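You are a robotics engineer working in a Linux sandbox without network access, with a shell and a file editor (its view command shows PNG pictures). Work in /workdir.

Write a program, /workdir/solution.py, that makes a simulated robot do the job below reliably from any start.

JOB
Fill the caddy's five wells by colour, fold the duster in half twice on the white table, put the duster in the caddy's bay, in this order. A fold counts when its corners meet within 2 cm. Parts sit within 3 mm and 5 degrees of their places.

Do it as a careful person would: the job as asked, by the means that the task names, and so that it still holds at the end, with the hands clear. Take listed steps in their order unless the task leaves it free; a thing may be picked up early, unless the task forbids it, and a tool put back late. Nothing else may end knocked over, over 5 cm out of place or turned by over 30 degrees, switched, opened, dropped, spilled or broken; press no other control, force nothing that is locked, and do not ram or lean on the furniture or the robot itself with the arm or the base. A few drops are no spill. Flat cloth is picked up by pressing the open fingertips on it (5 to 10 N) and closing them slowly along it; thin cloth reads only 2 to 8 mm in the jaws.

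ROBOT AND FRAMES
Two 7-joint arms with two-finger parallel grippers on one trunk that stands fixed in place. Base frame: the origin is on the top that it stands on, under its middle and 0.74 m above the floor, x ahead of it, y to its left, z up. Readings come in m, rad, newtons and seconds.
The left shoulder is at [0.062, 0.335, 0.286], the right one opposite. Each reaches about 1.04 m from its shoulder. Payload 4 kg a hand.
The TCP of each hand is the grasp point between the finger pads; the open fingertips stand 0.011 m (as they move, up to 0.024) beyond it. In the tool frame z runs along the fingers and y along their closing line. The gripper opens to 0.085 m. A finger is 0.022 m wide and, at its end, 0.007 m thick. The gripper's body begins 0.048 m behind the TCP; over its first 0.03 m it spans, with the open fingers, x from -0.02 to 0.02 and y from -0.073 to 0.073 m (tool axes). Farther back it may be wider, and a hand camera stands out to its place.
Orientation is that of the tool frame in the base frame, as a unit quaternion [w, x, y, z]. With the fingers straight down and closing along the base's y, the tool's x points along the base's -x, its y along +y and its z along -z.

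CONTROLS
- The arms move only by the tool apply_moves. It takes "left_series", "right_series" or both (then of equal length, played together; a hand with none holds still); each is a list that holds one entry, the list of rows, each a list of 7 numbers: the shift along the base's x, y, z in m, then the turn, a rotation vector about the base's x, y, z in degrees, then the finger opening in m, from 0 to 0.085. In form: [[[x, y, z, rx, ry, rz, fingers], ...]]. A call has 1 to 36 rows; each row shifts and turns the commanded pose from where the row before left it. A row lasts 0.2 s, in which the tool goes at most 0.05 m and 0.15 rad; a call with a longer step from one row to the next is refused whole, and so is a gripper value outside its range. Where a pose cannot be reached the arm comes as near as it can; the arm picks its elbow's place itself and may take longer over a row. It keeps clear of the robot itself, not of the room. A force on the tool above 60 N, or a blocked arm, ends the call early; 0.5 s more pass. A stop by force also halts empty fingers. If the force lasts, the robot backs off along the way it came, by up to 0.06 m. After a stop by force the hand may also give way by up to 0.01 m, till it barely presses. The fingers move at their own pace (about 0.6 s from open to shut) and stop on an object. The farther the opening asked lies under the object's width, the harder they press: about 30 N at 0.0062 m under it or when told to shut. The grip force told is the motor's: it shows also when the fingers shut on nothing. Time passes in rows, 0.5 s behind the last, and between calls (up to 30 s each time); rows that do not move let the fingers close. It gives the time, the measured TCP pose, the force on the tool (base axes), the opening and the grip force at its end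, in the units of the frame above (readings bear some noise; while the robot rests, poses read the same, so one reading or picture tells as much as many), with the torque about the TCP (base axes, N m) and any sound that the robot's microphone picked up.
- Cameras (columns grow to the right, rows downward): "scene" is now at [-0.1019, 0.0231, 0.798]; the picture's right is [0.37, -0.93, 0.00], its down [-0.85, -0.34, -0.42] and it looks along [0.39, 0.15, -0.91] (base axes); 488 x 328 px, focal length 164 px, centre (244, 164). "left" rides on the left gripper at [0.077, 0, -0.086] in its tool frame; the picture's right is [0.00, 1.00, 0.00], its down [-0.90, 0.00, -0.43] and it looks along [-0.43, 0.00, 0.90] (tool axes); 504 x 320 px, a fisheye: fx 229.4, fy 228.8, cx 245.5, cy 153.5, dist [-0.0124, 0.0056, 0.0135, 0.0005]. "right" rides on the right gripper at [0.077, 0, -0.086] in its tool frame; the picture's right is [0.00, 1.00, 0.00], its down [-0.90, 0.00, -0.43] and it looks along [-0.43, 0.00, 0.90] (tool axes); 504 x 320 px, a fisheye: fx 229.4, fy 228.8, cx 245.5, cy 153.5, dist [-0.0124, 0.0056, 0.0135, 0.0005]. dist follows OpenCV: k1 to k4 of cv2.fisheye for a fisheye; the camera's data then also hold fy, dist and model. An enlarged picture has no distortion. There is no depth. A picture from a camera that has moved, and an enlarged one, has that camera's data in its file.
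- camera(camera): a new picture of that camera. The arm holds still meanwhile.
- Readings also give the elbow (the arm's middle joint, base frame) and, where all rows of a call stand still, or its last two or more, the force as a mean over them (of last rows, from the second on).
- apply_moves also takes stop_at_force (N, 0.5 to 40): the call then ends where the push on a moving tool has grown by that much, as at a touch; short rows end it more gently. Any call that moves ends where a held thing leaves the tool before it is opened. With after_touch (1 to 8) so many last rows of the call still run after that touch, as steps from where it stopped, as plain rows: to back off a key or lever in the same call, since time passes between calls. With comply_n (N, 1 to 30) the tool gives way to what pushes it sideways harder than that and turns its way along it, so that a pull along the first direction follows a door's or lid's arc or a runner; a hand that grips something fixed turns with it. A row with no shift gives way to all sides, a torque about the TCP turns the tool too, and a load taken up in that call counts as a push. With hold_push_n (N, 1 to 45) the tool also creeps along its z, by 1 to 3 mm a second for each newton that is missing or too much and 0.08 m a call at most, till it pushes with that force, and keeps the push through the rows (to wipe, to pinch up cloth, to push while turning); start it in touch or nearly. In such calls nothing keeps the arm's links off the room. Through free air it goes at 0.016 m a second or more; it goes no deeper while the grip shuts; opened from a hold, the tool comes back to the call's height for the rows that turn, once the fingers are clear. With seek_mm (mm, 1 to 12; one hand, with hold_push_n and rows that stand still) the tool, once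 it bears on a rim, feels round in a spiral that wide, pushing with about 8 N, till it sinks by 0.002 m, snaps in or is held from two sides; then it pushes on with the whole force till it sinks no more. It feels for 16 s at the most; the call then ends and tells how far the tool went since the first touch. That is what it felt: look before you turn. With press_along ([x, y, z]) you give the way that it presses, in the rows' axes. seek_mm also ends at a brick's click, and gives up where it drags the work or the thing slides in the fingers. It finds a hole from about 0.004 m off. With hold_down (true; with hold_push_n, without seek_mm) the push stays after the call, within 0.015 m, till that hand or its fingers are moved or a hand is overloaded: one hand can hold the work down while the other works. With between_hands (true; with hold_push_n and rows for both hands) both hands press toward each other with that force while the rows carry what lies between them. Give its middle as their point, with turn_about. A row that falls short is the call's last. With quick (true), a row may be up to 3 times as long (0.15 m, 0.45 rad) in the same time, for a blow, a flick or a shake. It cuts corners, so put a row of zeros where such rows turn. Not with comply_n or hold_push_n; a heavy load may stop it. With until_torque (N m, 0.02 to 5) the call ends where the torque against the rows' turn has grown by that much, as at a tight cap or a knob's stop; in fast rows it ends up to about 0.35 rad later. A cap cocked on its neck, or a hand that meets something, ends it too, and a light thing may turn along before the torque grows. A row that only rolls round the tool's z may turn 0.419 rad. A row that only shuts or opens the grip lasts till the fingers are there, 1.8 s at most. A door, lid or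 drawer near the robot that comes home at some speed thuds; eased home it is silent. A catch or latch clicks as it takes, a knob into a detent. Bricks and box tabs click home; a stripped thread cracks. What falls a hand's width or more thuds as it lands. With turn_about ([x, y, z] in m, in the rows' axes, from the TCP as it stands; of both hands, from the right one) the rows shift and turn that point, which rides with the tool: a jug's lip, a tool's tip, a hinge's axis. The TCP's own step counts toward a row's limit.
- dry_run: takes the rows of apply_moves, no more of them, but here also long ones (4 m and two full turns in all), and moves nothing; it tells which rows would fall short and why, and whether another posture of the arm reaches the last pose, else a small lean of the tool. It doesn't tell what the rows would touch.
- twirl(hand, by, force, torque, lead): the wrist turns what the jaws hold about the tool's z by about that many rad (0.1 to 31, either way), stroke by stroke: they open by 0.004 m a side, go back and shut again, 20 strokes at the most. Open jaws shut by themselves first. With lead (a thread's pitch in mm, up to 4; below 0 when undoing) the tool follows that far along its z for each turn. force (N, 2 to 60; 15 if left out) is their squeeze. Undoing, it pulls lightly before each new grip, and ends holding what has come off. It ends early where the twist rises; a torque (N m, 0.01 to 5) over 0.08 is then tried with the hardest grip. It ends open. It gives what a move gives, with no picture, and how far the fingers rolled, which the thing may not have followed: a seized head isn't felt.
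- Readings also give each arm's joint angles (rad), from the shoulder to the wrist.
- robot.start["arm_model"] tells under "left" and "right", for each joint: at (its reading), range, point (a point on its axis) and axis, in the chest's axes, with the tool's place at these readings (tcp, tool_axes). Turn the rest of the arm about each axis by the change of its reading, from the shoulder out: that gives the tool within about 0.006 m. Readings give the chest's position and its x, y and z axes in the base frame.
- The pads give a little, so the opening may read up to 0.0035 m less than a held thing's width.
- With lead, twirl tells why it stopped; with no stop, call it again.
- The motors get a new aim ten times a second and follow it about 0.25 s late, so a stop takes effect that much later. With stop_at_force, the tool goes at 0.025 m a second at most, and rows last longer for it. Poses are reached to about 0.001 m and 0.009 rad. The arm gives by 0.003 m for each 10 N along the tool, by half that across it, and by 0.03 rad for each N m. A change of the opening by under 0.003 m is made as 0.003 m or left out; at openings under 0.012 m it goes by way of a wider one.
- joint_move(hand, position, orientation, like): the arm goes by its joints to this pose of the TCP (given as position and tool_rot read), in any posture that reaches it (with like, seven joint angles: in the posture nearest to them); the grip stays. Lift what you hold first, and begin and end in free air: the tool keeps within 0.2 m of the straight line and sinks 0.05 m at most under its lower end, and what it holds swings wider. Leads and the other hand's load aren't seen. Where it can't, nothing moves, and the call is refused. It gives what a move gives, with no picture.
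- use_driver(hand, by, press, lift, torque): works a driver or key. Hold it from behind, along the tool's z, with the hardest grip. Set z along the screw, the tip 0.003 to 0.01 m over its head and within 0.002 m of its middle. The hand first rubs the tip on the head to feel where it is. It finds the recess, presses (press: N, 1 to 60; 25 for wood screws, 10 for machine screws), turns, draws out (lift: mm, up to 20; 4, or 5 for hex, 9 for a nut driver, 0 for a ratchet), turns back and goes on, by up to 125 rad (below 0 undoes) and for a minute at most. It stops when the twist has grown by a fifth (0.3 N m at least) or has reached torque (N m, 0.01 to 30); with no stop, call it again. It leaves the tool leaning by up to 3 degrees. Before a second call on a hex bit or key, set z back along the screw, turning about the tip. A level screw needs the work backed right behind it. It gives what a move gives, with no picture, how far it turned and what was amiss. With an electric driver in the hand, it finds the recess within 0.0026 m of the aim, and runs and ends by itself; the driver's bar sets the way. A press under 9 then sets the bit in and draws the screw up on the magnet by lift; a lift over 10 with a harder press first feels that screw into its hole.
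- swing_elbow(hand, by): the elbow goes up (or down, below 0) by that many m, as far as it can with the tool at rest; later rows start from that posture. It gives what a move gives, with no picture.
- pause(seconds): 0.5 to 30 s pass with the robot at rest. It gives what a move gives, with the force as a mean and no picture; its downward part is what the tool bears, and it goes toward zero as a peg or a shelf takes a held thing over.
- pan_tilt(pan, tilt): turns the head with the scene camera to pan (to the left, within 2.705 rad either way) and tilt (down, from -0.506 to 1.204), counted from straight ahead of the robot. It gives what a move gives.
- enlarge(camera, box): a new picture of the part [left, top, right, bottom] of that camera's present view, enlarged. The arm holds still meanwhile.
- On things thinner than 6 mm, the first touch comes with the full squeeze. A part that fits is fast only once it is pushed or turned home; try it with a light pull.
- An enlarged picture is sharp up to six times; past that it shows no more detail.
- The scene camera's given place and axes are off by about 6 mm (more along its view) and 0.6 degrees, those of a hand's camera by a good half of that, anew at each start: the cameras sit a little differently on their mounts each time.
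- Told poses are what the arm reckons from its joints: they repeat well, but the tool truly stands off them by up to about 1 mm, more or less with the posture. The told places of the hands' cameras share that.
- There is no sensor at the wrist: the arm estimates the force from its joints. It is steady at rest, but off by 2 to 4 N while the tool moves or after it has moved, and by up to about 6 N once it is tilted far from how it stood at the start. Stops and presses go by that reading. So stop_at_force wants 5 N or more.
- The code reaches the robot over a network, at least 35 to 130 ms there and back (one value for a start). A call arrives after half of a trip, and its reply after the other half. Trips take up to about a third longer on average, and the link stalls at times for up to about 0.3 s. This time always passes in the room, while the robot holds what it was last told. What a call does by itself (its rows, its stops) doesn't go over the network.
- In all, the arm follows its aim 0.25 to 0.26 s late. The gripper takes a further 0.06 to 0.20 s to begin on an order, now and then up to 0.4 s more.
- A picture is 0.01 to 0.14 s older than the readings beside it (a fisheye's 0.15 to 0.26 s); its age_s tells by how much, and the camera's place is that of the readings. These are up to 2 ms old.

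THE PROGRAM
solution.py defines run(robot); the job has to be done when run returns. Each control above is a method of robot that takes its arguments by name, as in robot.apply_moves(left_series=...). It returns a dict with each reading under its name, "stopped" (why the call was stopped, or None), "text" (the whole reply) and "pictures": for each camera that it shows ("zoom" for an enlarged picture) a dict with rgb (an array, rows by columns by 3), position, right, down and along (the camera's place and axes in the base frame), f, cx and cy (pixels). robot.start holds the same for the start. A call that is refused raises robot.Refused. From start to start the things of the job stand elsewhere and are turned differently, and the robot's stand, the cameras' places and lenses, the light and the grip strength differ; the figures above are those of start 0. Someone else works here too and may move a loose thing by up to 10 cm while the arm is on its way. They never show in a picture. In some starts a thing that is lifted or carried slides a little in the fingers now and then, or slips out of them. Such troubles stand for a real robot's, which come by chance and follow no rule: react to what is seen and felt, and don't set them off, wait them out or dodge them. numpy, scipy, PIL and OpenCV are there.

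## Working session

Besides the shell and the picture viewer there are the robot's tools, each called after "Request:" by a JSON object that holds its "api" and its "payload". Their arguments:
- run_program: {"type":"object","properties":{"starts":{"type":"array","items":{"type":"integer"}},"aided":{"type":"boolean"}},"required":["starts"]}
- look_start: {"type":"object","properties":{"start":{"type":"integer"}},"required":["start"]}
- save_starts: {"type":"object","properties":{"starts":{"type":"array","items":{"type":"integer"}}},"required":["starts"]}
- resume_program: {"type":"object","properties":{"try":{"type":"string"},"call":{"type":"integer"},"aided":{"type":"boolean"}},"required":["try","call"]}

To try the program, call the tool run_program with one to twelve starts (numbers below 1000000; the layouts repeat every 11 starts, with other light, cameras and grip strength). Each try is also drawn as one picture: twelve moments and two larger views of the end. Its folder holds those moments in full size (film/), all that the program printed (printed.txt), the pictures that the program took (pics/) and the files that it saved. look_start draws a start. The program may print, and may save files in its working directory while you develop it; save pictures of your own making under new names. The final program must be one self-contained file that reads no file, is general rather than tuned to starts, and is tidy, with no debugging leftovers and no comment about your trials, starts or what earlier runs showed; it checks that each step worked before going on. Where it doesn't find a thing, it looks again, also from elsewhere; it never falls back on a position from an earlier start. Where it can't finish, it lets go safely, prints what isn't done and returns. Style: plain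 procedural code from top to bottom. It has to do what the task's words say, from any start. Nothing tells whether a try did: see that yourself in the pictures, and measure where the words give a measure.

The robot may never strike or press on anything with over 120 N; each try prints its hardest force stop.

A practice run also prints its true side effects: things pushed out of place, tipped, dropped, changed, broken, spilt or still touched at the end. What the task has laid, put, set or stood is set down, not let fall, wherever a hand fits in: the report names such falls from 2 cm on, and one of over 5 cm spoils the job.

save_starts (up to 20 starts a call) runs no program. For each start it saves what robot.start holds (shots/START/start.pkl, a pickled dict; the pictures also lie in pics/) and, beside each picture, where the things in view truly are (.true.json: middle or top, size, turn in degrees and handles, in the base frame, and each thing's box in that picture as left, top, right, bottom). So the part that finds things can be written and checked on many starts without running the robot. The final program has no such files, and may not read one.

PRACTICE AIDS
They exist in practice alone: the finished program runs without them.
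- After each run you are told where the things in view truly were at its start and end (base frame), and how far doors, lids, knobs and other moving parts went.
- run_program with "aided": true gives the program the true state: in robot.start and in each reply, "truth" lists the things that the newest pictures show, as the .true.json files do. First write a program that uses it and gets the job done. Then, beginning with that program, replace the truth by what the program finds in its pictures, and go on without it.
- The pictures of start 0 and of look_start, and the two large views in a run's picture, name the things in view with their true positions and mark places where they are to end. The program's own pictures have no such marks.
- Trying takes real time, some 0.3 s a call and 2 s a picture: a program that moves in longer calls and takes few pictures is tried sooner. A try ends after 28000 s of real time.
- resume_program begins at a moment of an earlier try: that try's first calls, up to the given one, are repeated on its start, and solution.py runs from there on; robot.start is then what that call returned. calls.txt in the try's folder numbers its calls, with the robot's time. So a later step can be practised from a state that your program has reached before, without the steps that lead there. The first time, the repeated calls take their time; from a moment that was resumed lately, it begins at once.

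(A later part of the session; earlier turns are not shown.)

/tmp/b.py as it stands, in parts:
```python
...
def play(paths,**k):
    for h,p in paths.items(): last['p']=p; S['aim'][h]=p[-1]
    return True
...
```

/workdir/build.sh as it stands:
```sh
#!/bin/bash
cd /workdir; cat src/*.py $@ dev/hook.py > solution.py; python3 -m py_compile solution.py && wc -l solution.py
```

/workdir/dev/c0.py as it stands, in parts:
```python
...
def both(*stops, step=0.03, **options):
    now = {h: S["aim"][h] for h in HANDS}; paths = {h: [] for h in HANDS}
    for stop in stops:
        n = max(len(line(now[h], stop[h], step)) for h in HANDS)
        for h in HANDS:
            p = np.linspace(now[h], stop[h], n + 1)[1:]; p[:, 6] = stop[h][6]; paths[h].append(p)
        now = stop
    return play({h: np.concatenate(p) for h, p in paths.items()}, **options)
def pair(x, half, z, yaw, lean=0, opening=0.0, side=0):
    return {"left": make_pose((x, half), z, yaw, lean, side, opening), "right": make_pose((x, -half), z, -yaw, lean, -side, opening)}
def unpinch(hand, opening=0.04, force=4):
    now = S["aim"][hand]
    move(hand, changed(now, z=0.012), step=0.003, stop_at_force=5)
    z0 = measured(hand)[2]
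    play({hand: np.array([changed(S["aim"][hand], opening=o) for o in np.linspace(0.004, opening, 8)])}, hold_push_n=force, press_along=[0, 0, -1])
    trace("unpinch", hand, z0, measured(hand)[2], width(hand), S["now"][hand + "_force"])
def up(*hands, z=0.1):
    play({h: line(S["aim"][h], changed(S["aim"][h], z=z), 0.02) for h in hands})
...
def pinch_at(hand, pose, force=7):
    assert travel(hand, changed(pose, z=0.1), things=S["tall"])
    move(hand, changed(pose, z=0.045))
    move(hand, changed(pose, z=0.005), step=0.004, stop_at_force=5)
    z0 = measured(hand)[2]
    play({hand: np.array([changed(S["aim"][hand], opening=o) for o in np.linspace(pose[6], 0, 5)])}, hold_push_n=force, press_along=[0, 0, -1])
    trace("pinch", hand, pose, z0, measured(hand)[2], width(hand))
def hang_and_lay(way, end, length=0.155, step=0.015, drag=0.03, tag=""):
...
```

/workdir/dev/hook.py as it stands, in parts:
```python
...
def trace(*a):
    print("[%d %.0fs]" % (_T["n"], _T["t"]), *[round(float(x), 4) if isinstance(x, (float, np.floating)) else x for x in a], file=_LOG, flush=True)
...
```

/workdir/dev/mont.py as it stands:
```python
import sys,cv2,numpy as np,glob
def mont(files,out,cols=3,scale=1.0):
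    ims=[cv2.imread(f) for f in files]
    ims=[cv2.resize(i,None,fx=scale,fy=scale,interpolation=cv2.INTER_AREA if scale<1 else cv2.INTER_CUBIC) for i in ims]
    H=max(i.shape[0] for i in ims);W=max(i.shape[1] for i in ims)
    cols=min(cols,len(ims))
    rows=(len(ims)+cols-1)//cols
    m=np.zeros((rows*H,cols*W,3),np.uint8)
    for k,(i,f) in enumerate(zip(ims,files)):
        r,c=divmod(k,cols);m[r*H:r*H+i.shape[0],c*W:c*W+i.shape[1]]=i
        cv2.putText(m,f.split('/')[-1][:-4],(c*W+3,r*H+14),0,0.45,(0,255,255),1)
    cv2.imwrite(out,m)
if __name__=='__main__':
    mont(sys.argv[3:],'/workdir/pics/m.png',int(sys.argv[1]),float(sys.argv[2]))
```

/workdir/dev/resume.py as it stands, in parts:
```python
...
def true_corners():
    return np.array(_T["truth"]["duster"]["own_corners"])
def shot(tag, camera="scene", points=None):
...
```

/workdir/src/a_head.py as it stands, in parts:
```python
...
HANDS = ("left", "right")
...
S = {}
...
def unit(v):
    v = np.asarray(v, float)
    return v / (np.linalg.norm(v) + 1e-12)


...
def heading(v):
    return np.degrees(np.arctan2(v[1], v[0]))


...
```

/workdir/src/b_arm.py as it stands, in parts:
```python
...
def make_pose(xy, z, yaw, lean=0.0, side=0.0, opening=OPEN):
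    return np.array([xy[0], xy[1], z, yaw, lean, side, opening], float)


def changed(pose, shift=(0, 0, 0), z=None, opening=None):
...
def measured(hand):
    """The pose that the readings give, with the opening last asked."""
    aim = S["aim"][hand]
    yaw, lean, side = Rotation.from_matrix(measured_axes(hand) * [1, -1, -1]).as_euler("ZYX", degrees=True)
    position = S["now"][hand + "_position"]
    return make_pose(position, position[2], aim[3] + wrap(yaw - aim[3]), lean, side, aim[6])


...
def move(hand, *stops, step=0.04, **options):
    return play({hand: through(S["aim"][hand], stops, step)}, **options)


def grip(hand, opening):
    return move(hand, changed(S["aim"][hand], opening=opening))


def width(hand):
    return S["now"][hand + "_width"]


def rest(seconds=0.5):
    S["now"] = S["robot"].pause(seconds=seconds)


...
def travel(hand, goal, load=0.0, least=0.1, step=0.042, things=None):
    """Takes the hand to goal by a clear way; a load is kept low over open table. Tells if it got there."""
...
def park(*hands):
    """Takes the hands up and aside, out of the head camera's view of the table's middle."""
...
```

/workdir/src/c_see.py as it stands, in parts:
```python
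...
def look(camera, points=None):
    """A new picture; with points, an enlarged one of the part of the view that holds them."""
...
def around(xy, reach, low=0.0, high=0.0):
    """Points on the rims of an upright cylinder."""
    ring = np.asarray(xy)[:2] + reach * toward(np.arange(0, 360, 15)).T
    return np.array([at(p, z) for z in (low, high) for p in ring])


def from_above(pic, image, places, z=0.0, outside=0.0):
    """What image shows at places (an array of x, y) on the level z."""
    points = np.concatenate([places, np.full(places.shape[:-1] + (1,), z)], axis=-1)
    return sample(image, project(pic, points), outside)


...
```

View /workdir/pics/m.png

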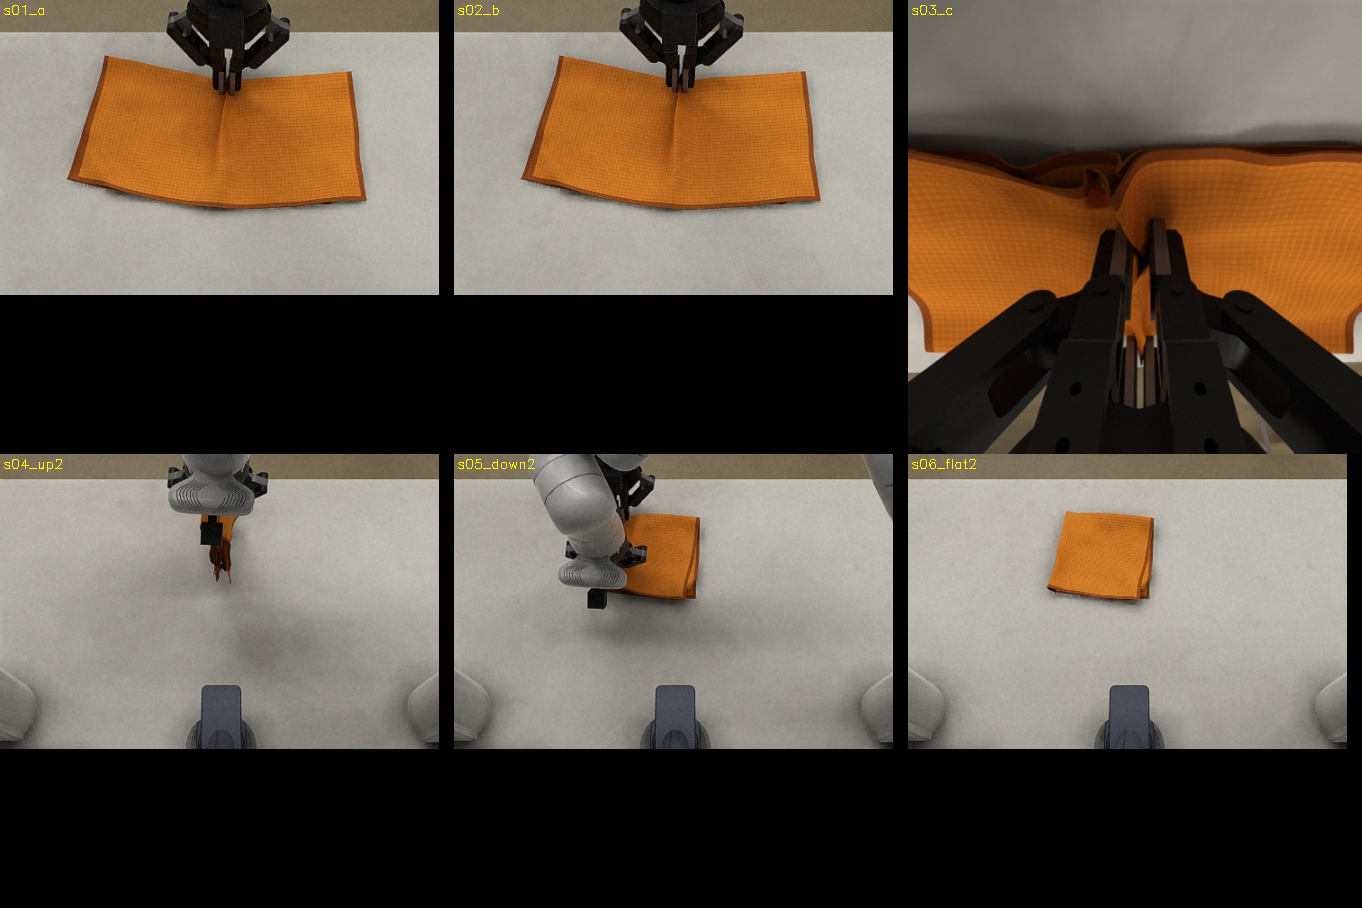

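```bash
cd /workdir && cat >> dev/c0.py <<'EOF'
def scoop(hand, edge, inward, yaw, opening=0.04, sweep=0.5, outside=0.003, force=7, lean=0, side=0):
    """outer finger starts outside the edge; sweep = share of the closing done by the outer finger"""
    pose = make_pose(edge + inward * (opening / 2 - outside), 0.03, yaw, lean, side, opening)
    assert travel(hand, changed(pose, z=0.1), things=S["tall"])
    move(hand, changed(pose, z=0.045)); move(hand, changed(pose, z=0.005), step=0.004, stop_at_force=5)
    z0 = measured(hand)[2]; p = S["aim"][hand]
    play({hand: np.array([changed(p, inward * (sweep - 0.5) * opening * t, opening=opening * (1 - t)) for t in np.linspace(0, 1, 9)])}, hold_push_n=force, press_along=[0, 0, -1])
    rest(); trace("scoop", hand, z0, measured(hand)[2], width(hand))
def jaws(tag, hand):
    p = measured(hand); return shot(tag, hand, around(p, 0.045, p[2] - 0.03, p[2] + 0.01))
EOF
cat > dev/c1.py <<'EOF'
def experiment():
    look("scene"); c = true_corners()[:, :2]
    e = unit(c[1] - c[2]); n = np.array([e[1], -e[0]]); m = (c[1] + c[2]) / 2
    scoop("left", c[0] + 0.025 * n, -e, heading(-n), 0.04, 0.5); jaws("a", "left"); move("left", changed(S["aim"]["left"], (0, 0, 0.03))); rest(); jaws("a2", "left"); trace(width("left"))
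    move("left", changed(S["aim"]["left"], (0, 0, -0.028))); grip("left", 0.03); rest(); up("left"); park("left"); shot("after")
    c = true_corners()[:, :2]; e = unit(c[1] - c[2]); n = np.array([e[1], -e[0]]); m = (c[1] + c[2]) / 2
    scoop("right", m - 0.002 * n, n, heading(e), 0.03, 1.0); jaws("b", "right"); move("right", changed(S["aim"]["right"], (0, 0, 0.03))); rest(); jaws("b2", "right"); trace(width("right"))
    move("right", changed(S["aim"]["right"], (0, 0, -0.028))); grip("right", 0.03); rest(); up("right"); park("right"); shot("after")
EOF
./build.sh dev/resume.py dev/c0.py dev/c1.py
```

```text
1521 solution.py
```

Request:
{"api": "resume_program", "payload": {"try": "019_start4", "call": 285, "aided": true}}

```text
start 4: the program crashed; ended at 467 s after 2 calls; force stops 0; side effects: none; picture: runs/024_start4/film.png
truly, at the start (base frame, m): glue stick middle [0.225, -0.04, 0.046], turned -166.0 degrees; oil bottle middle [0.364, 0.069, 0.044], turned -101.0 degrees; nozzle tube middle [0.066, -0.2, 0.031], turned 100.0 degrees; paste bottle middle [0.392, -0.232, 0.035], turned -137.0 degrees; grease pot middle [0.186, 0.043, 0.025], turned 23.0 degrees; duster middle [0.295, 0.25, 0.021], its own corners [[0.33, 0.265, 0.001], [0.254, 0.355, 0.001], [0.351, 0.279, 0.001], [0.233, 0.133, 0.001]], 24% lying open; white table top [0.14, 0.25, 0.0], turned -90.0 degrees; caddy's bay top [0.323, 0.575, 0.004], turned -90.0 degrees; care caddy middle [0.29, 0.575, 0.011], turned 90.0 degrees
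truly, at the end (base frame, m): glue stick middle [0.189, 0.484, 0.05], turned -10.0 degrees; oil bottle middle [0.189, 0.527, 0.048], turned -32.0 degrees; nozzle tube middle [0.189, 0.569, 0.035], turned 159.0 degrees; paste bottle middle [0.188, 0.609, 0.039], turned -48.0 degrees; grease pot middle [0.188, 0.655, 0.029], turned 134.0 degrees; duster middle [0.343, 0.004, 0.002], its own corners [[0.284, 0.17, 0.001], [0.281, 0.164, 0.004], [0.259, -0.151, 0.001], [0.275, -0.134, 0.001]], 51% lying open; white table top [0.14, 0.25, 0.0], turned -90.0 degrees; caddy's bay top [0.325, 0.573, 0.004], turned -90.0 degrees; care caddy middle [0.293, 0.573, 0.011], turned 90.0 degrees
Traceback (most recent call last):
  File "solution.py", line 1518, in run
    _run(_Robot(robot))
    ~~~~^^^^^^^^^^^^^^^
  File "solution.py", line 1383, in run
    experiment()
    ~~~~~~~~~~^^
  File "solution.py", line 1466, in experiment
    scoop("left", c[0] + 0.025 * n, -e, heading(-n), 0.04, 0.5); jaws("a", "left"); move("left", changed(S["aim"]["left"], (0, 0, 0.03))); rest(); jaws("a2", "left"); trace(width("left"))
    ~~~~~^^^^^^^^^^^^^^^^^^^^^^^^^^^^^^^^^^^^^^^^^^^^^^^^^^^^^^
  File "solution.py", line 1456, in scoop
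    assert travel(hand, changed(pose, z=0.1), things=S["tall"])
           ~~~~~~^^^^^^^^^^^^^^^^^^^^^^^^^^^^^^^^^^^^^^^^^^^^^^
AssertionError
```

```bash
cd /workdir; cat runs/024_start4/log.txt runs/024_start4/printed.txt; python3 dev/mont.py 3 0.8 runs/024_start4/s0*.png
```

```text
[2 467s] END wall 2.5733 cpu 0.4534
Traceback (most recent call last):
  File "solution.py", line 1518, in run
    _run(_Robot(robot))
    ~~~~^^^^^^^^^^^^^^^
  File "solution.py", line 1383, in run
    experiment()
    ~~~~~~~~~~^^
  File "solution.py", line 1466, in experiment
    scoop("left", c[0] + 0.025 * n, -e, heading(-n), 0.04, 0.5); jaws("a", "left"); move("left", changed(S["aim"]["left"], (0, 0, 0.03))); rest(); jaws("a2", "left"); trace(width("left"))
    ~~~~~^^^^^^^^^^^^^^^^^^^^^^^^^^^^^^^^^^^^^^^^^^^^^^^^^^^^^^
  File "solution.py", line 1456, in scoop
    assert travel(hand, changed(pose, z=0.1), things=S["tall"])
           ~~~~~~^^^^^^^^^^^^^^^^^^^^^^^^^^^^^^^^^^^^^^^^^^^^^^
AssertionError[ WARN:0@0.008] global loadsave.cpp:275 findDecoder imread_('runs/024_start4/s0*.png'): can't open/read file: check file path/integrity
Traceback (most recent call last):
  File "/workdir/dev/mont.py", line 14, in <module>
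    mont(sys.argv[3:],'/workdir/pics/m.png',int(sys.argv[1]),float(sys.argv[2]))
    ~~~~^^^^^^^^^^^^^^^^^^^^^^^^^^^^^^^^^^^^^^^^^^^^^^^^^^^^^^^^^^^^^^^^^^^^^^^^
  File "/workdir/dev/mont.py", line 4, in mont
    ims=[cv2.resize(i,None,fx=scale,fy=scale,interpolation=cv2.INTER_AREA if scale<1 else cv2.INTER_CUBIC) for i in ims]
         ~~~~~~~~~~^^^^^^^^^^^^^^^^^^^^^^^^^^^^^^^^^^^^^^^^^^^^^^^^^^^^^^^^^^^^^^^^^^^^^^^^^^^^^^^^^^^^^^^
cv2.error: OpenCV(4.12.0) /io/opencv/modules/imgproc/src/resize.cpp:4208: error: (-215:Assertion failed) !ssize.empty() in function 'resize'
```

View /workdir/pics/m.png

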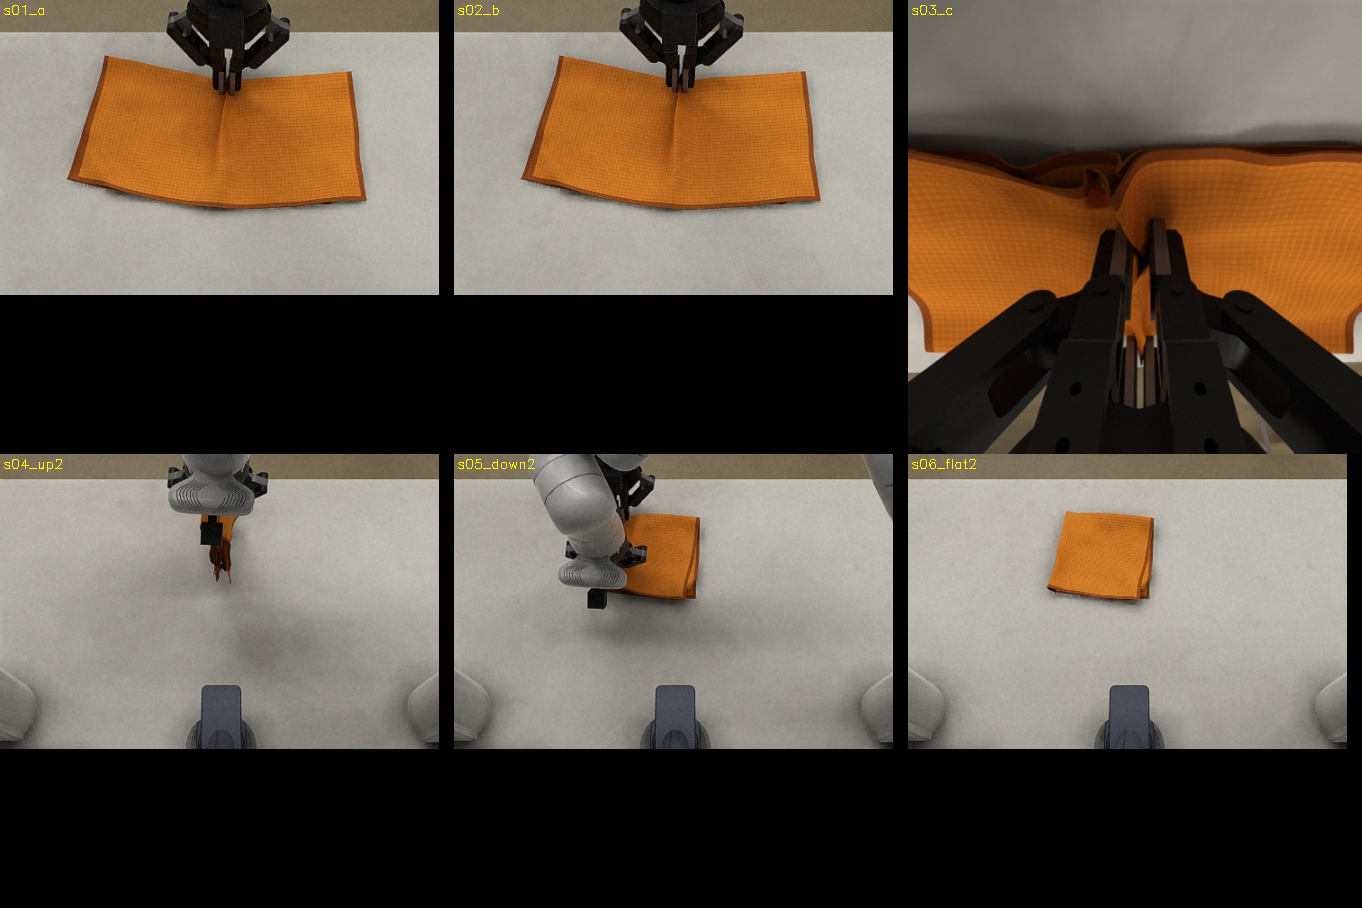

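```bash
cd /workdir && sed -i 's/-e, heading(-n), 0.04/-e, heading(n), 0.04/' dev/c1.py; ./build.sh dev/resume.py dev/c0.py dev/c1.py; rm pics/m.png
```

```text
1521 solution.py
```

Request:
{"api": "resume_program", "payload": {"try": "019_start4", "call": 285, "aided": true}}

```text
start 4: the program ran to its end; ended at 516 s after 36 calls; force stops 0; side effects: none; picture: runs/025_start4/film.png
truly, at the start (base frame, m): glue stick middle [0.225, -0.04, 0.046], turned -166.0 degrees; oil bottle middle [0.364, 0.069, 0.044], turned -101.0 degrees; nozzle tube middle [0.066, -0.2, 0.031], turned 100.0 degrees; paste bottle middle [0.392, -0.232, 0.035], turned -137.0 degrees; grease pot middle [0.186, 0.043, 0.025], turned 23.0 degrees; duster middle [0.295, 0.25, 0.021], its own corners [[0.33, 0.265, 0.001], [0.254, 0.355, 0.001], [0.351, 0.279, 0.001], [0.233, 0.133, 0.001]], 24% lying open; white table top [0.14, 0.25, 0.0], turned -90.0 degrees; caddy's bay top [0.323, 0.575, 0.004], turned -90.0 degrees; care caddy middle [0.29, 0.575, 0.011], turned 90.0 degrees
truly, at the end (base frame, m): glue stick middle [0.189, 0.484, 0.05], turned -10.0 degrees; oil bottle middle [0.189, 0.527, 0.048], turned -32.0 degrees; nozzle tube middle [0.189, 0.569, 0.035], turned 159.0 degrees; paste bottle middle [0.188, 0.609, 0.039], turned -48.0 degrees; grease pot middle [0.188, 0.655, 0.029], turned 134.0 degrees; duster middle [0.337, 0.023, 0.003], its own corners [[0.269, 0.17, 0.001], [0.273, 0.169, 0.003], [0.247, -0.119, 0.001], [0.265, -0.106, 0.001]], 49% lying open; white table top [0.14, 0.25, 0.0], turned -90.0 degrees; caddy's bay top [0.325, 0.573, 0.004], turned -90.0 degrees; care caddy middle [0.293, 0.573, 0.011], turned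 90.0 degrees
```

```bash
cd /workdir; cat runs/025_start4/log.txt runs/025_start4/printed.txt; python3 dev/mont.py 3 0.8 runs/025_start4/s0*.png
```

```text
[8 478s] scoop left 0.0248 0.0264 0.0048
[9 478s] shot 1 a [[0.289, 0.154, 0.001], [0.285, 0.155, 0.003], [0.254, -0.133, 0.001], [0.271, -0.117, 0.001]] 0.48 0.025
[12 480s] shot 2 a2 [[0.288, 0.155, 0.028], [0.284, 0.157, 0.03], [0.254, -0.127, 0.001], [0.27, -0.111, 0.001]] 0.48 0.044
[12 480s] 0.0048
[19 490s] shot 3 after [[0.277, 0.173, 0.001], [0.282, 0.172, 0.004], [0.254, -0.127, 0.001], [0.27, -0.112, 0.001]] 0.5 0.016
[25 501s] scoop right 0.0259 0.0266 0.0036
[26 501s] shot 4 b [[0.269, 0.17, 0.001], [0.273, 0.168, 0.003], [0.247, -0.116, 0.001], [0.266, -0.103, 0.001]] 0.47 0.019
[29 504s] shot 5 b2 [[0.268, 0.17, 0.001], [0.273, 0.167, 0.003], [0.244, -0.11, 0.001], [0.264, -0.1, 0.001]] 0.46 0.042
[29 504s] 0.0036
[36 516s] shot 6 after [[0.269, 0.17, 0.001], [0.273, 0.169, 0.003], [0.247, -0.119, 0.001], [0.265, -0.106, 0.001]] 0.49 0.015
[36 516s] END wall 62.6849 cpu 0.6747
```

View /workdir/pics/m.png

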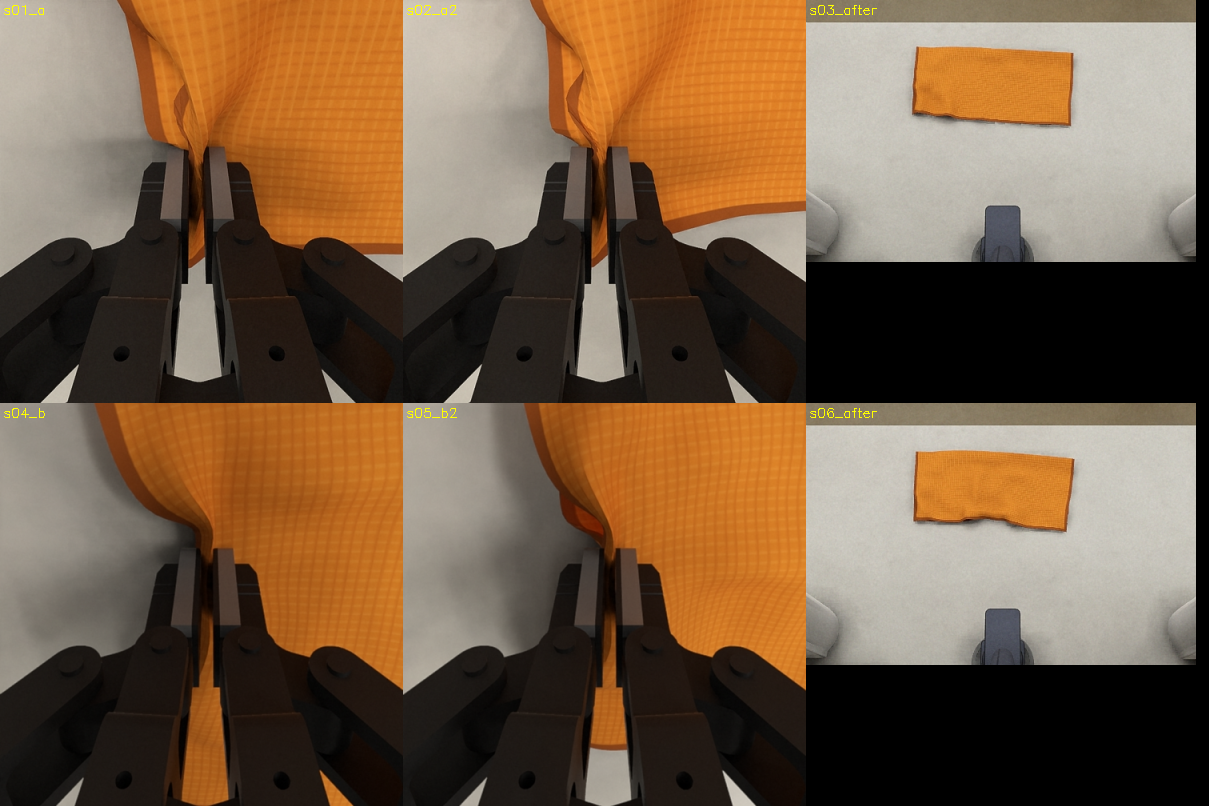

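```bash
cd /workdir && cat > dev/c1.py <<'EOF'
def experiment():
    look("scene"); c = true_corners()[:, :2]
    e = unit(c[1] - c[2]); n = np.array([e[1], -e[0]]); m = (c[1] + c[2]) / 2
    scoop("right", m - 0.004 * n, n, heading(e), 0.03, 0.7)
    p = S["aim"]["right"]
    move("right", changed(p, -0.003 * n, z=0.065), step=0.01); rest(); shot("lifted", "scene", around(m + 0.08 * n, 0.18))
    grip("right", 0.03); rest(); up("right", z=0.12); park("right"); shot("tent", "scene", around(m + 0.08 * n, 0.18))
    c = true_corners()[:, :2]; m = (c[1] + c[2]) / 2; e = unit(c[1] - c[2]); n = np.array([e[1], -e[0]])
    pose = make_pose(m + 0.04 * n, 0.031, heading(n) + 180, 12, opening=0.06)
    travel("right", changed(pose, z=0.1), things=S["tall"]); move("right", pose, step=0.02); rest(); jaws("open", "right")
    play({"right": np.array([changed(pose, opening=o) for o in np.linspace(0.06, 0, 7)])}); rest(); jaws("shut", "right"); trace(width("right"))
    pinch_at("left", make_pose(m + 0.146 * n, 0.03, heading(n), 15, opening=0.04)); rest(); trace(width("left"))
    S["holding"] = HANDS
    hang_and_lay(e, m + 0.076 * n + 0.1 * e, tag="2", length=0.15)
EOF
./build.sh dev/resume.py dev/c0.py dev/c1.py; rm pics/m.png
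```

```text
1527 solution.py
```

Request:
{"api": "resume_program", "payload": {"try": "019_start4", "call": 285, "aided": true}}

```text
start 4: the program ran to its end; ended at 562 s after 45 calls; force stops 0; side effects: none; picture: runs/026_start4/film.png
truly, at the start (base frame, m): glue stick middle [0.225, -0.04, 0.046], turned -166.0 degrees; oil bottle middle [0.364, 0.069, 0.044], turned -101.0 degrees; nozzle tube middle [0.066, -0.2, 0.031], turned 100.0 degrees; paste bottle middle [0.392, -0.232, 0.035], turned -137.0 degrees; grease pot middle [0.186, 0.043, 0.025], turned 23.0 degrees; duster middle [0.295, 0.25, 0.021], its own corners [[0.33, 0.265, 0.001], [0.254, 0.355, 0.001], [0.351, 0.279, 0.001], [0.233, 0.133, 0.001]], 24% lying open; white table top [0.14, 0.25, 0.0], turned -90.0 degrees; caddy's bay top [0.323, 0.575, 0.004], turned -90.0 degrees; care caddy middle [0.29, 0.575, 0.011], turned 90.0 degrees
truly, at the end (base frame, m): glue stick middle [0.189, 0.484, 0.05], turned -10.0 degrees; oil bottle middle [0.189, 0.527, 0.048], turned -32.0 degrees; nozzle tube middle [0.189, 0.569, 0.035], turned 159.0 degrees; paste bottle middle [0.188, 0.609, 0.039], turned -48.0 degrees; grease pot middle [0.188, 0.655, 0.029], turned 134.0 degrees; duster middle [0.349, 0.023, 0.007], its own corners [[0.364, 0.002, 0.001], [0.217, 0.0, 0.001], [0.243, -0.044, 0.001], [0.394, -0.082, 0.01]], 36% lying open; white table top [0.14, 0.25, 0.0], turned -90.0 degrees; caddy's bay top [0.325, 0.573, 0.004], turned -90.0 degrees; care caddy middle [0.293, 0.573, 0.011], turned 90.0 degrees
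```

```bash
cd /workdir; cat runs/026_start4/log.txt runs/026_start4/printed.txt; python3 dev/mont.py 4 0.75 runs/026_start4/s0*.png
```

```text
[8 484s] scoop right 0.0256 0.0262 0.0028
[11 486s] shot 1 lifted [[0.279, 0.169, 0.001], [0.264, 0.147, 0.002], [0.23, -0.114, 0.001], [0.27, -0.131, 0.001]] 0.48 0.05
[17 496s] shot 2 tent [[0.279, 0.169, 0.001], [0.263, 0.148, 0.002], [0.231, -0.116, 0.001], [0.27, -0.131, 0.001]] 0.49 0.023
[22 506s] shot 3 open [[0.279, 0.169, 0.001], [0.263, 0.148, 0.002], [0.231, -0.116, 0.001], [0.27, -0.131, 0.001]] 0.49 0.02
[25 515s] shot 4 shut [[0.278, 0.167, 0.001], [0.245, 0.128, 0.001], [0.23, -0.117, 0.001], [0.27, -0.131, 0.001]] 0.49 0.021
[25 515s] 0.002
[30 530s] pinch left [ 0.3919 -0.0016  0.03   -6.9112 15.      0.      0.04  ] 0.0265 0.0278 0.0036
[31 531s] 0.0036
[34 536s] shot 5 up2 [[0.359, 0.063, 0.001], [0.246, 0.012, 0.044], [0.274, 0.006, 0.009], [0.357, -0.036, 0.011]] 0.12 0.183
[34 536s] [([-1.1, -0.4, -0.3], 0.002), ([0.0, 0.7, -0.2], 0.002)]
[37 543s] shot 6 down2 [[0.364, 0.002, 0.001], [0.218, 0.0, 0.001], [0.246, -0.043, 0.001], [0.395, -0.08, 0.01]] 0.33 0.047
[44 561s] shot 7 flat2 [[0.364, 0.002, 0.001], [0.217, 0.0, 0.001], [0.243, -0.044, 0.001], [0.394, -0.082, 0.01]] 0.36 0.035
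[45 562s] END wall 271.9308 cpu 0.8746
```

View /workdir/pics/m.png

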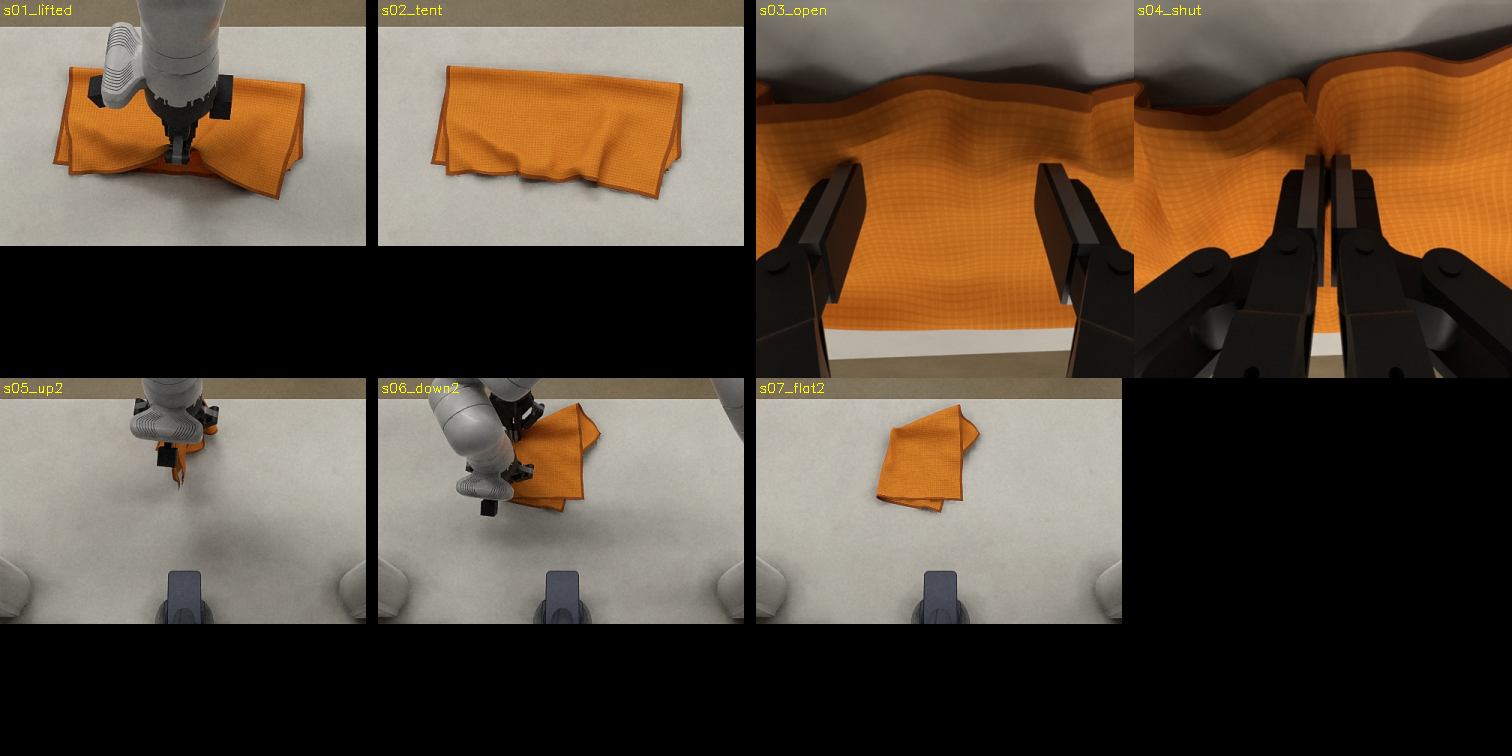

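```bash
cd /workdir && cat >> dev/c0.py <<'EOF'
def nudge(hand, xy, shift, yaw, opening=0.085, force=3):
    pose = make_pose(xy, 0.03, yaw, opening=opening)
    assert travel(hand, changed(pose, z=0.1), things=S["tall"])
    move(hand, changed(pose, z=0.04)); move(hand, changed(pose, z=0.005), step=0.004, stop_at_force=5)
    p = S["aim"][hand]
    play({hand: np.array([changed(p, shift * t) for t in (0.25, 0.5, 0.75, 1, 1)])}, hold_push_n=force, press_along=[0, 0, -1]); up(hand)
def hem_profile(pic, m, e, n):
    ts = np.arange(-0.02, 0.03, 0.0005); ss = np.arange(-0.02, 0.02, 0.001)
    places = m + ts[:, None, None] * n + ss[None, :, None] * e
    o = from_above(pic, pic["hsv"][..., 1], places, 0.002).mean(1); v = from_above(pic, pic["hsv"][..., 2], places, 0.002).mean(1)
    edge = ts[np.argmax(o > 0.5)]; trace("profile", edge, (v[ts >= edge][:40] * 100).astype(int)); return edge
EOF
cat > dev/c1.py <<'EOF'
def experiment():
    look("scene"); c = true_corners()[:, :2]
    e = unit(c[1] - c[2]); n = np.array([e[1], -e[0]]); m = (c[1] + c[2]) / 2
    nudge("right", m + 0.05 * n, 0.011 * n, heading(n))
    pose = make_pose(m, 0.08, heading(n) + 180, 20, opening=0.045)
    travel("right", pose, things=S["tall"]); rest(); pic = shot("hem", "right", around(m, 0.06)); edge = hem_profile(pic, m, e, n)
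    pinch_at("right", changed(pose, n * (edge + 0.004 + 0.0023), z=0.03)); rest(); jaws("shut", "right"); trace(width("right"))
    pinch_at("left", make_pose(m + 0.152 * n, 0.03, heading(n), 10, opening=0.045)); rest(); trace(width("left")); jaws("shut", "left")
    S["holding"] = HANDS
    hang_and_lay(e, m + 0.076 * n + 0.1 * e, tag="2", length=0.15)
EOF
./build.sh dev/resume.py dev/c0.py dev/c1.py; rm pics/m.png
```

```text
1534 solution.py
```

Request:
{"api": "resume_program", "payload": {"try": "019_start4", "call": 285, "aided": true}}

```text
start 4: the program ran to its end; ended at 539 s after 40 calls; force stops 0; side effects: none; picture: runs/027_start4/film.png
truly, at the start (base frame, m): glue stick middle [0.225, -0.04, 0.046], turned -166.0 degrees; oil bottle middle [0.364, 0.069, 0.044], turned -101.0 degrees; nozzle tube middle [0.066, -0.2, 0.031], turned 100.0 degrees; paste bottle middle [0.392, -0.232, 0.035], turned -137.0 degrees; grease pot middle [0.186, 0.043, 0.025], turned 23.0 degrees; duster middle [0.295, 0.25, 0.021], its own corners [[0.33, 0.265, 0.001], [0.254, 0.355, 0.001], [0.351, 0.279, 0.001], [0.233, 0.133, 0.001]], 24% lying open; white table top [0.14, 0.25, 0.0], turned -90.0 degrees; caddy's bay top [0.323, 0.575, 0.004], turned -90.0 degrees; care caddy middle [0.29, 0.575, 0.011], turned 90.0 degrees
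truly, at the end (base frame, m): glue stick middle [0.189, 0.484, 0.05], turned -10.0 degrees; oil bottle middle [0.189, 0.527, 0.048], turned -32.0 degrees; nozzle tube middle [0.189, 0.569, 0.035], turned 159.0 degrees; paste bottle middle [0.188, 0.609, 0.039], turned -48.0 degrees; grease pot middle [0.188, 0.655, 0.029], turned 134.0 degrees; duster middle [0.355, 0.033, 0.007], its own corners [[0.323, -0.03, 0.001], [0.258, -0.007, 0.001], [0.257, -0.015, 0.001], [0.327, -0.05, 0.006]], 29% lying open; white table top [0.14, 0.25, 0.0], turned -90.0 degrees; caddy's bay top [0.325, 0.573, 0.004], turned -90.0 degrees; care caddy middle [0.293, 0.573, 0.011], turned 90.0 degrees
```

```bash
cd /workdir; cat runs/027_start4/log.txt runs/027_start4/printed.txt; python3 dev/mont.py 3 0.8 runs/027_start4/s0*.png
```

```text
[12 484s] shot 1 hem [[0.288, 0.167, 0.001], [0.286, 0.16, 0.004], [0.266, -0.15, 0.001], [0.282, -0.133, 0.001]] 0.51 0.013
[12 484s] profile 0.0055 [19 26 35 41 46 48 48 49 49 49 50 54 61 67 71 72 72 71 72 73 75 75 76 76 75 75 75 76 77 78 78 78 77 76 76 78 78 78 78 77]
[17 491s] pinch right [  0.2818   0.0057   0.03   176.0049  20.       0.       0.045 ] 0.0263 0.0285 0.0032
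[19 492s] shot 2 shut [[0.277, 0.154, 0.001], [0.274, 0.142, 0.003], [0.247, -0.126, 0.001], [0.267, -0.114, 0.001]] 0.48 0.022
[19 492s] 0.0032
[24 508s] pinch left [ 0.4216 -0.0041  0.03   -3.9951 10.      0.      0.045 ] 0.0247 0.0269 0.0044
[25 509s] 0.0044
[26 509s] shot 3 shut [[0.295, 0.157, 0.001], [0.29, 0.145, 0.004], [0.26, -0.128, 0.001], [0.277, -0.114, 0.001]] 0.46 0.025
[29 514s] shot 4 up2 [[0.324, 0.029, 0.001], [0.276, 0.026, 0.04], [0.276, 0.007, 0.032], [0.336, 0.001, 0.006]] 0.09 0.189
[29 514s] [([0.3, -0.6, -2.3], 0.0044), ([-1.0, 1.2, -0.7], 0.0024)]
[32 521s] shot 5 down2 [[0.323, -0.03, 0.001], [0.258, -0.008, 0.001], [0.257, -0.015, 0.002], [0.327, -0.05, 0.006]] 0.26 0.034
[39 538s] shot 6 flat2 [[0.323, -0.03, 0.001], [0.258, -0.007, 0.001], [0.257, -0.015, 0.001], [0.327, -0.05, 0.006]] 0.29 0.03
[40 539s] END wall 144.4881 cpu 0.705
```

View /workdir/pics/m.png

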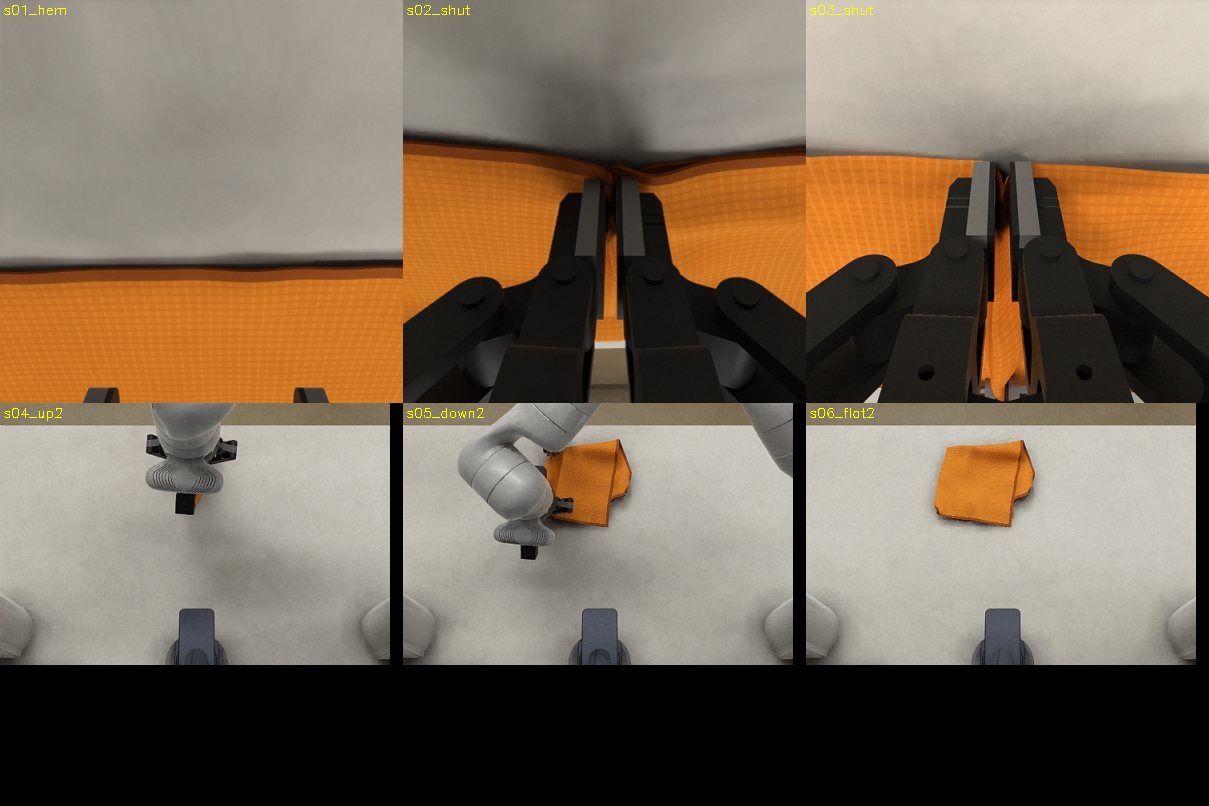

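```bash
cd /workdir && cat >> dev/c0.py <<'EOF'
def corners_now():
    look("scene"); return true_corners()
def pinch2(hand, pose, force, rows, settle=0):
    assert travel(hand, changed(pose, z=0.08), things=S["tall"], least=0.06)
    move(hand, changed(pose, z=0.036)); move(hand, changed(pose, z=0.005), step=0.004, stop_at_force=5)
    play({hand: np.array([changed(S["aim"][hand], opening=o) for o in [pose[6]] * settle + list(np.linspace(pose[6], 0, rows))])}, hold_push_n=force, press_along=[0, 0, -1]); rest()
def refresh(end=(0.41, 0.0)):
    c = corners_now()[:, :2]; e = unit(c[1] + c[0] - c[2] - c[3]); n = np.array([e[1], -e[0]])
    a, b = (c[0] + c[1]) / 2 + 0.146 * n, c[2] + 0.146 * n
    pinch2("left", make_pose(a - 0.025 * e, 0.03, heading(e) - 180, opening=0.05), 7, 5)
    pinch2("right", make_pose(b + 0.025 * e, 0.03, heading(e), opening=0.05), 7, 5)
    def to(s, z): return pair(end[0] + s, 0.131, z, -90)
    both(to(-0.1, 0.2), to(-0.2, 0.195), to(-0.19, 0.175), to(-0.13, 0.145), to(-0.07, 0.1), to(-0.03, 0.05), to(0, 0.032), step=0.025)
    play({h: np.array([changed(S["aim"][h], opening=0.025)] * 2) for h in HANDS}); up(*HANDS)
    move("left", changed(S["aim"]["left"], (0, 0.2)))
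EOF
cat > dev/c1.py <<'EOF'
def experiment():
    for k, (opening, force, rows, inset, dy) in enumerate([(0.045, 3, 16, 0.025, 0), (0.045, 15, 16, 0.025, 0), (0.045, 7, 16, 0.025, 0.008), (0.07, 7, 20, 0.025, 0), (0.07, 3, 5, 0.025, 0.008), (0.07, 15, 5, 0.025, 0), (0.045, 1.5, 10, 0.025, 0)]):
        if k: refresh()
        c = corners_now()[:, :2]; e = unit(c[1] - c[2]); n = np.array([e[1], -e[0]]); m = (c[1] + c[2]) / 2
        pinch2("right", make_pose(m + inset * n + dy * e, 0.03, heading(n), 0, opening=opening), force, rows, 5)
        w = width("right"); c1 = corners_now()[:, :2]
        move("right", changed(S["aim"]["right"], (0, 0, 0.05)), step=0.015); rest(); c2 = corners_now()[:, :2]
        span = lambda c: np.array([np.linalg.norm(c[1] - c[2]), np.linalg.norm(c[0] - c[3])])
        trace("RESULT", opening, force, rows, "pair", c[0] - c[1], "drawn top/bottom", span(c) - span(c1), "lifted", span(c1) - span(c2), "width", w, width("right"))
        shot("lifted", "scene", around(m + 0.05 * n, 0.12))
        move("right", changed(S["aim"]["right"], (0, 0, -0.045))); unpinch("right", opening + 0.015, 5); up("right")
EOF
./build.sh dev/resume.py dev/c0.py dev/c1.py; rm pics/m.png
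```

```text
1550 solution.py
```

Request:
{"api": "resume_program", "payload": {"try": "019_start4", "call": 285, "aided": true}}

```text
start 4: the program crashed; ended at 619 s after 92 calls; force stops 0; side effects: none; picture: runs/028_start4/film.png
truly, at the start (base frame, m): glue stick middle [0.225, -0.04, 0.046], turned -166.0 degrees; oil bottle middle [0.364, 0.069, 0.044], turned -101.0 degrees; nozzle tube middle [0.066, -0.2, 0.031], turned 100.0 degrees; paste bottle middle [0.392, -0.232, 0.035], turned -137.0 degrees; grease pot middle [0.186, 0.043, 0.025], turned 23.0 degrees; duster middle [0.295, 0.25, 0.021], its own corners [[0.33, 0.265, 0.001], [0.254, 0.355, 0.001], [0.351, 0.279, 0.001], [0.233, 0.133, 0.001]], 24% lying open; white table top [0.14, 0.25, 0.0], turned -90.0 degrees; caddy's bay top [0.323, 0.575, 0.004], turned -90.0 degrees; care caddy middle [0.29, 0.575, 0.011], turned 90.0 degrees
truly, at the end (base frame, m): glue stick middle [0.189, 0.484, 0.05], turned -10.0 degrees; oil bottle middle [0.189, 0.527, 0.048], turned -32.0 degrees; nozzle tube middle [0.189, 0.569, 0.035], turned 159.0 degrees; paste bottle middle [0.188, 0.609, 0.039], turned -48.0 degrees; grease pot middle [0.188, 0.655, 0.029], turned 134.0 degrees; duster middle [0.322, 0.108, 0.009], its own corners [[0.295, 0.232, 0.001], [0.265, 0.14, 0.015], [0.344, -0.019, 0.001], [0.29, 0.023, 0.001]], 33% lying open; white table top [0.14, 0.25, 0.0], turned -90.0 degrees; caddy's bay top [0.325, 0.573, 0.004], turned -90.0 degrees; care caddy middle [0.293, 0.573, 0.011], turned 90.0 degrees
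Traceback (most recent call last):
  File "solution.py", line 1547, in run
    _run(_Robot(robot))
    ~~~~^^^^^^^^^^^^^^^
  File "solution.py", line 1383, in run
    experiment()
    ~~~~~~~~~~^^
  File "solution.py", line 1491, in experiment
    if k: refresh()
          ~~~~~~~^^
  File "solution.py", line 1484, in refresh
    pinch2("right", make_pose(b + 0.025 * e, 0.03, heading(e), opening=0.05), 7, 5)
    ~~~~~~^^^^^^^^^^^^^^^^^^^^^^^^^^^^^^^^^^^^^^^^^^^^^^^^^^^^^^^^^^^^^^^^^^^^^^^^^
  File "solution.py", line 1477, in pinch2
    assert travel(hand, changed(pose, z=0.08), things=S["tall"], least=0.06)
           ~~~~~~^^^^^^^^^^^^^^^^^^^^^^^^^^^^^^^^^^^^^^^^^^^^^^^^^^^^^^^^^^^
AssertionError
```

```bash
cd /workdir; grep -v "unpinch\|shot" runs/028_start4/log.txt; cat runs/028_start4/printed.txt; python3 dev/mont.py 4 0.7 runs/028_start4/s0*.png
```

```text
[12 491s] RESULT 0.045 3 16 pair [0.003 0.006] drawn top/bottom [0.0438 0.0161] lifted [0.0404 0.    ] width 0.0024 0.0024
[45 554s] RESULT 0.045 15 16 pair [0.018 0.052] drawn top/bottom [0.0351 0.0288] lifted [ 0.0171 -0.0078] width 0.0028 0.0028
[78 603s] RESULT 0.045 7 16 pair [0.025 0.053] drawn top/bottom [ 0.0155 -0.019 ] lifted [-0.0045 -0.003 ] width 0.002 0.002
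[92 619s] END wall 304.8179 cpu 1.072
Traceback (most recent call last):
  File "solution.py", line 1547, in run
    _run(_Robot(robot))
    ~~~~^^^^^^^^^^^^^^^
  File "solution.py", line 1383, in run
    experiment()
    ~~~~~~~~~~^^
  File "solution.py", line 1491, in experiment
    if k: refresh()
          ~~~~~~~^^
  File "solution.py", line 1484, in refresh
    pinch2("right", make_pose(b + 0.025 * e, 0.03, heading(e), opening=0.05), 7, 5)
    ~~~~~~^^^^^^^^^^^^^^^^^^^^^^^^^^^^^^^^^^^^^^^^^^^^^^^^^^^^^^^^^^^^^^^^^^^^^^^^^
  File "solution.py", line 1477, in pinch2
    assert travel(hand, changed(pose, z=0.08), things=S["tall"], least=0.06)
           ~~~~~~^^^^^^^^^^^^^^^^^^^^^^^^^^^^^^^^^^^^^^^^^^^^^^^^^^^^^^^^^^^
AssertionError
```

View /workdir/pics/m.png

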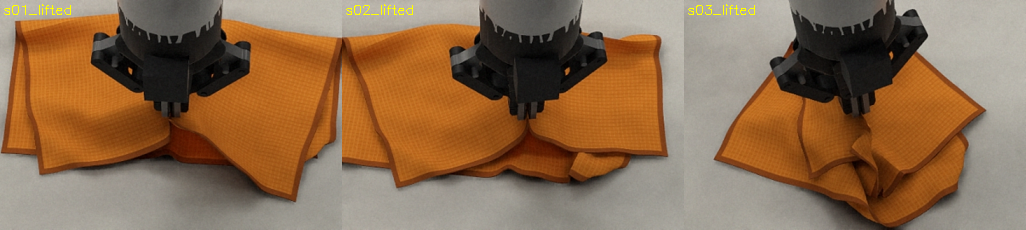

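```bash
cd /workdir && cat > dev/c1.py <<'EOF'
def experiment():
    c = corners_now()[:, :2]
    e = unit(c[1] - c[2]); n = np.array([e[1], -e[0]]); m = (c[1] + c[2]) / 2
    scoop("right", m - 0.012 * e - 0.006 * n, n, heading(e), 0.045, 0.8, side=-9); jaws("shut", "right")
    p = S["aim"]["right"]; q = changed(p, (0, 0, 0.008)); q[5] = -22
    move("right", q); rest(); trace(width("right")); jaws("tilted", "right")
    pinch_at("left", make_pose(m + 0.15 * n, 0.03, heading(n), 10, opening=0.045)); rest(); trace(width("left")); jaws("shut", "left")
    S["holding"] = HANDS
    hang_and_lay(e, m + 0.076 * n + 0.1 * e, tag="2", length=0.155)
EOF
./build.sh dev/resume.py dev/c0.py dev/c1.py; rm pics/m.png
```

```text
1548 solution.py
```

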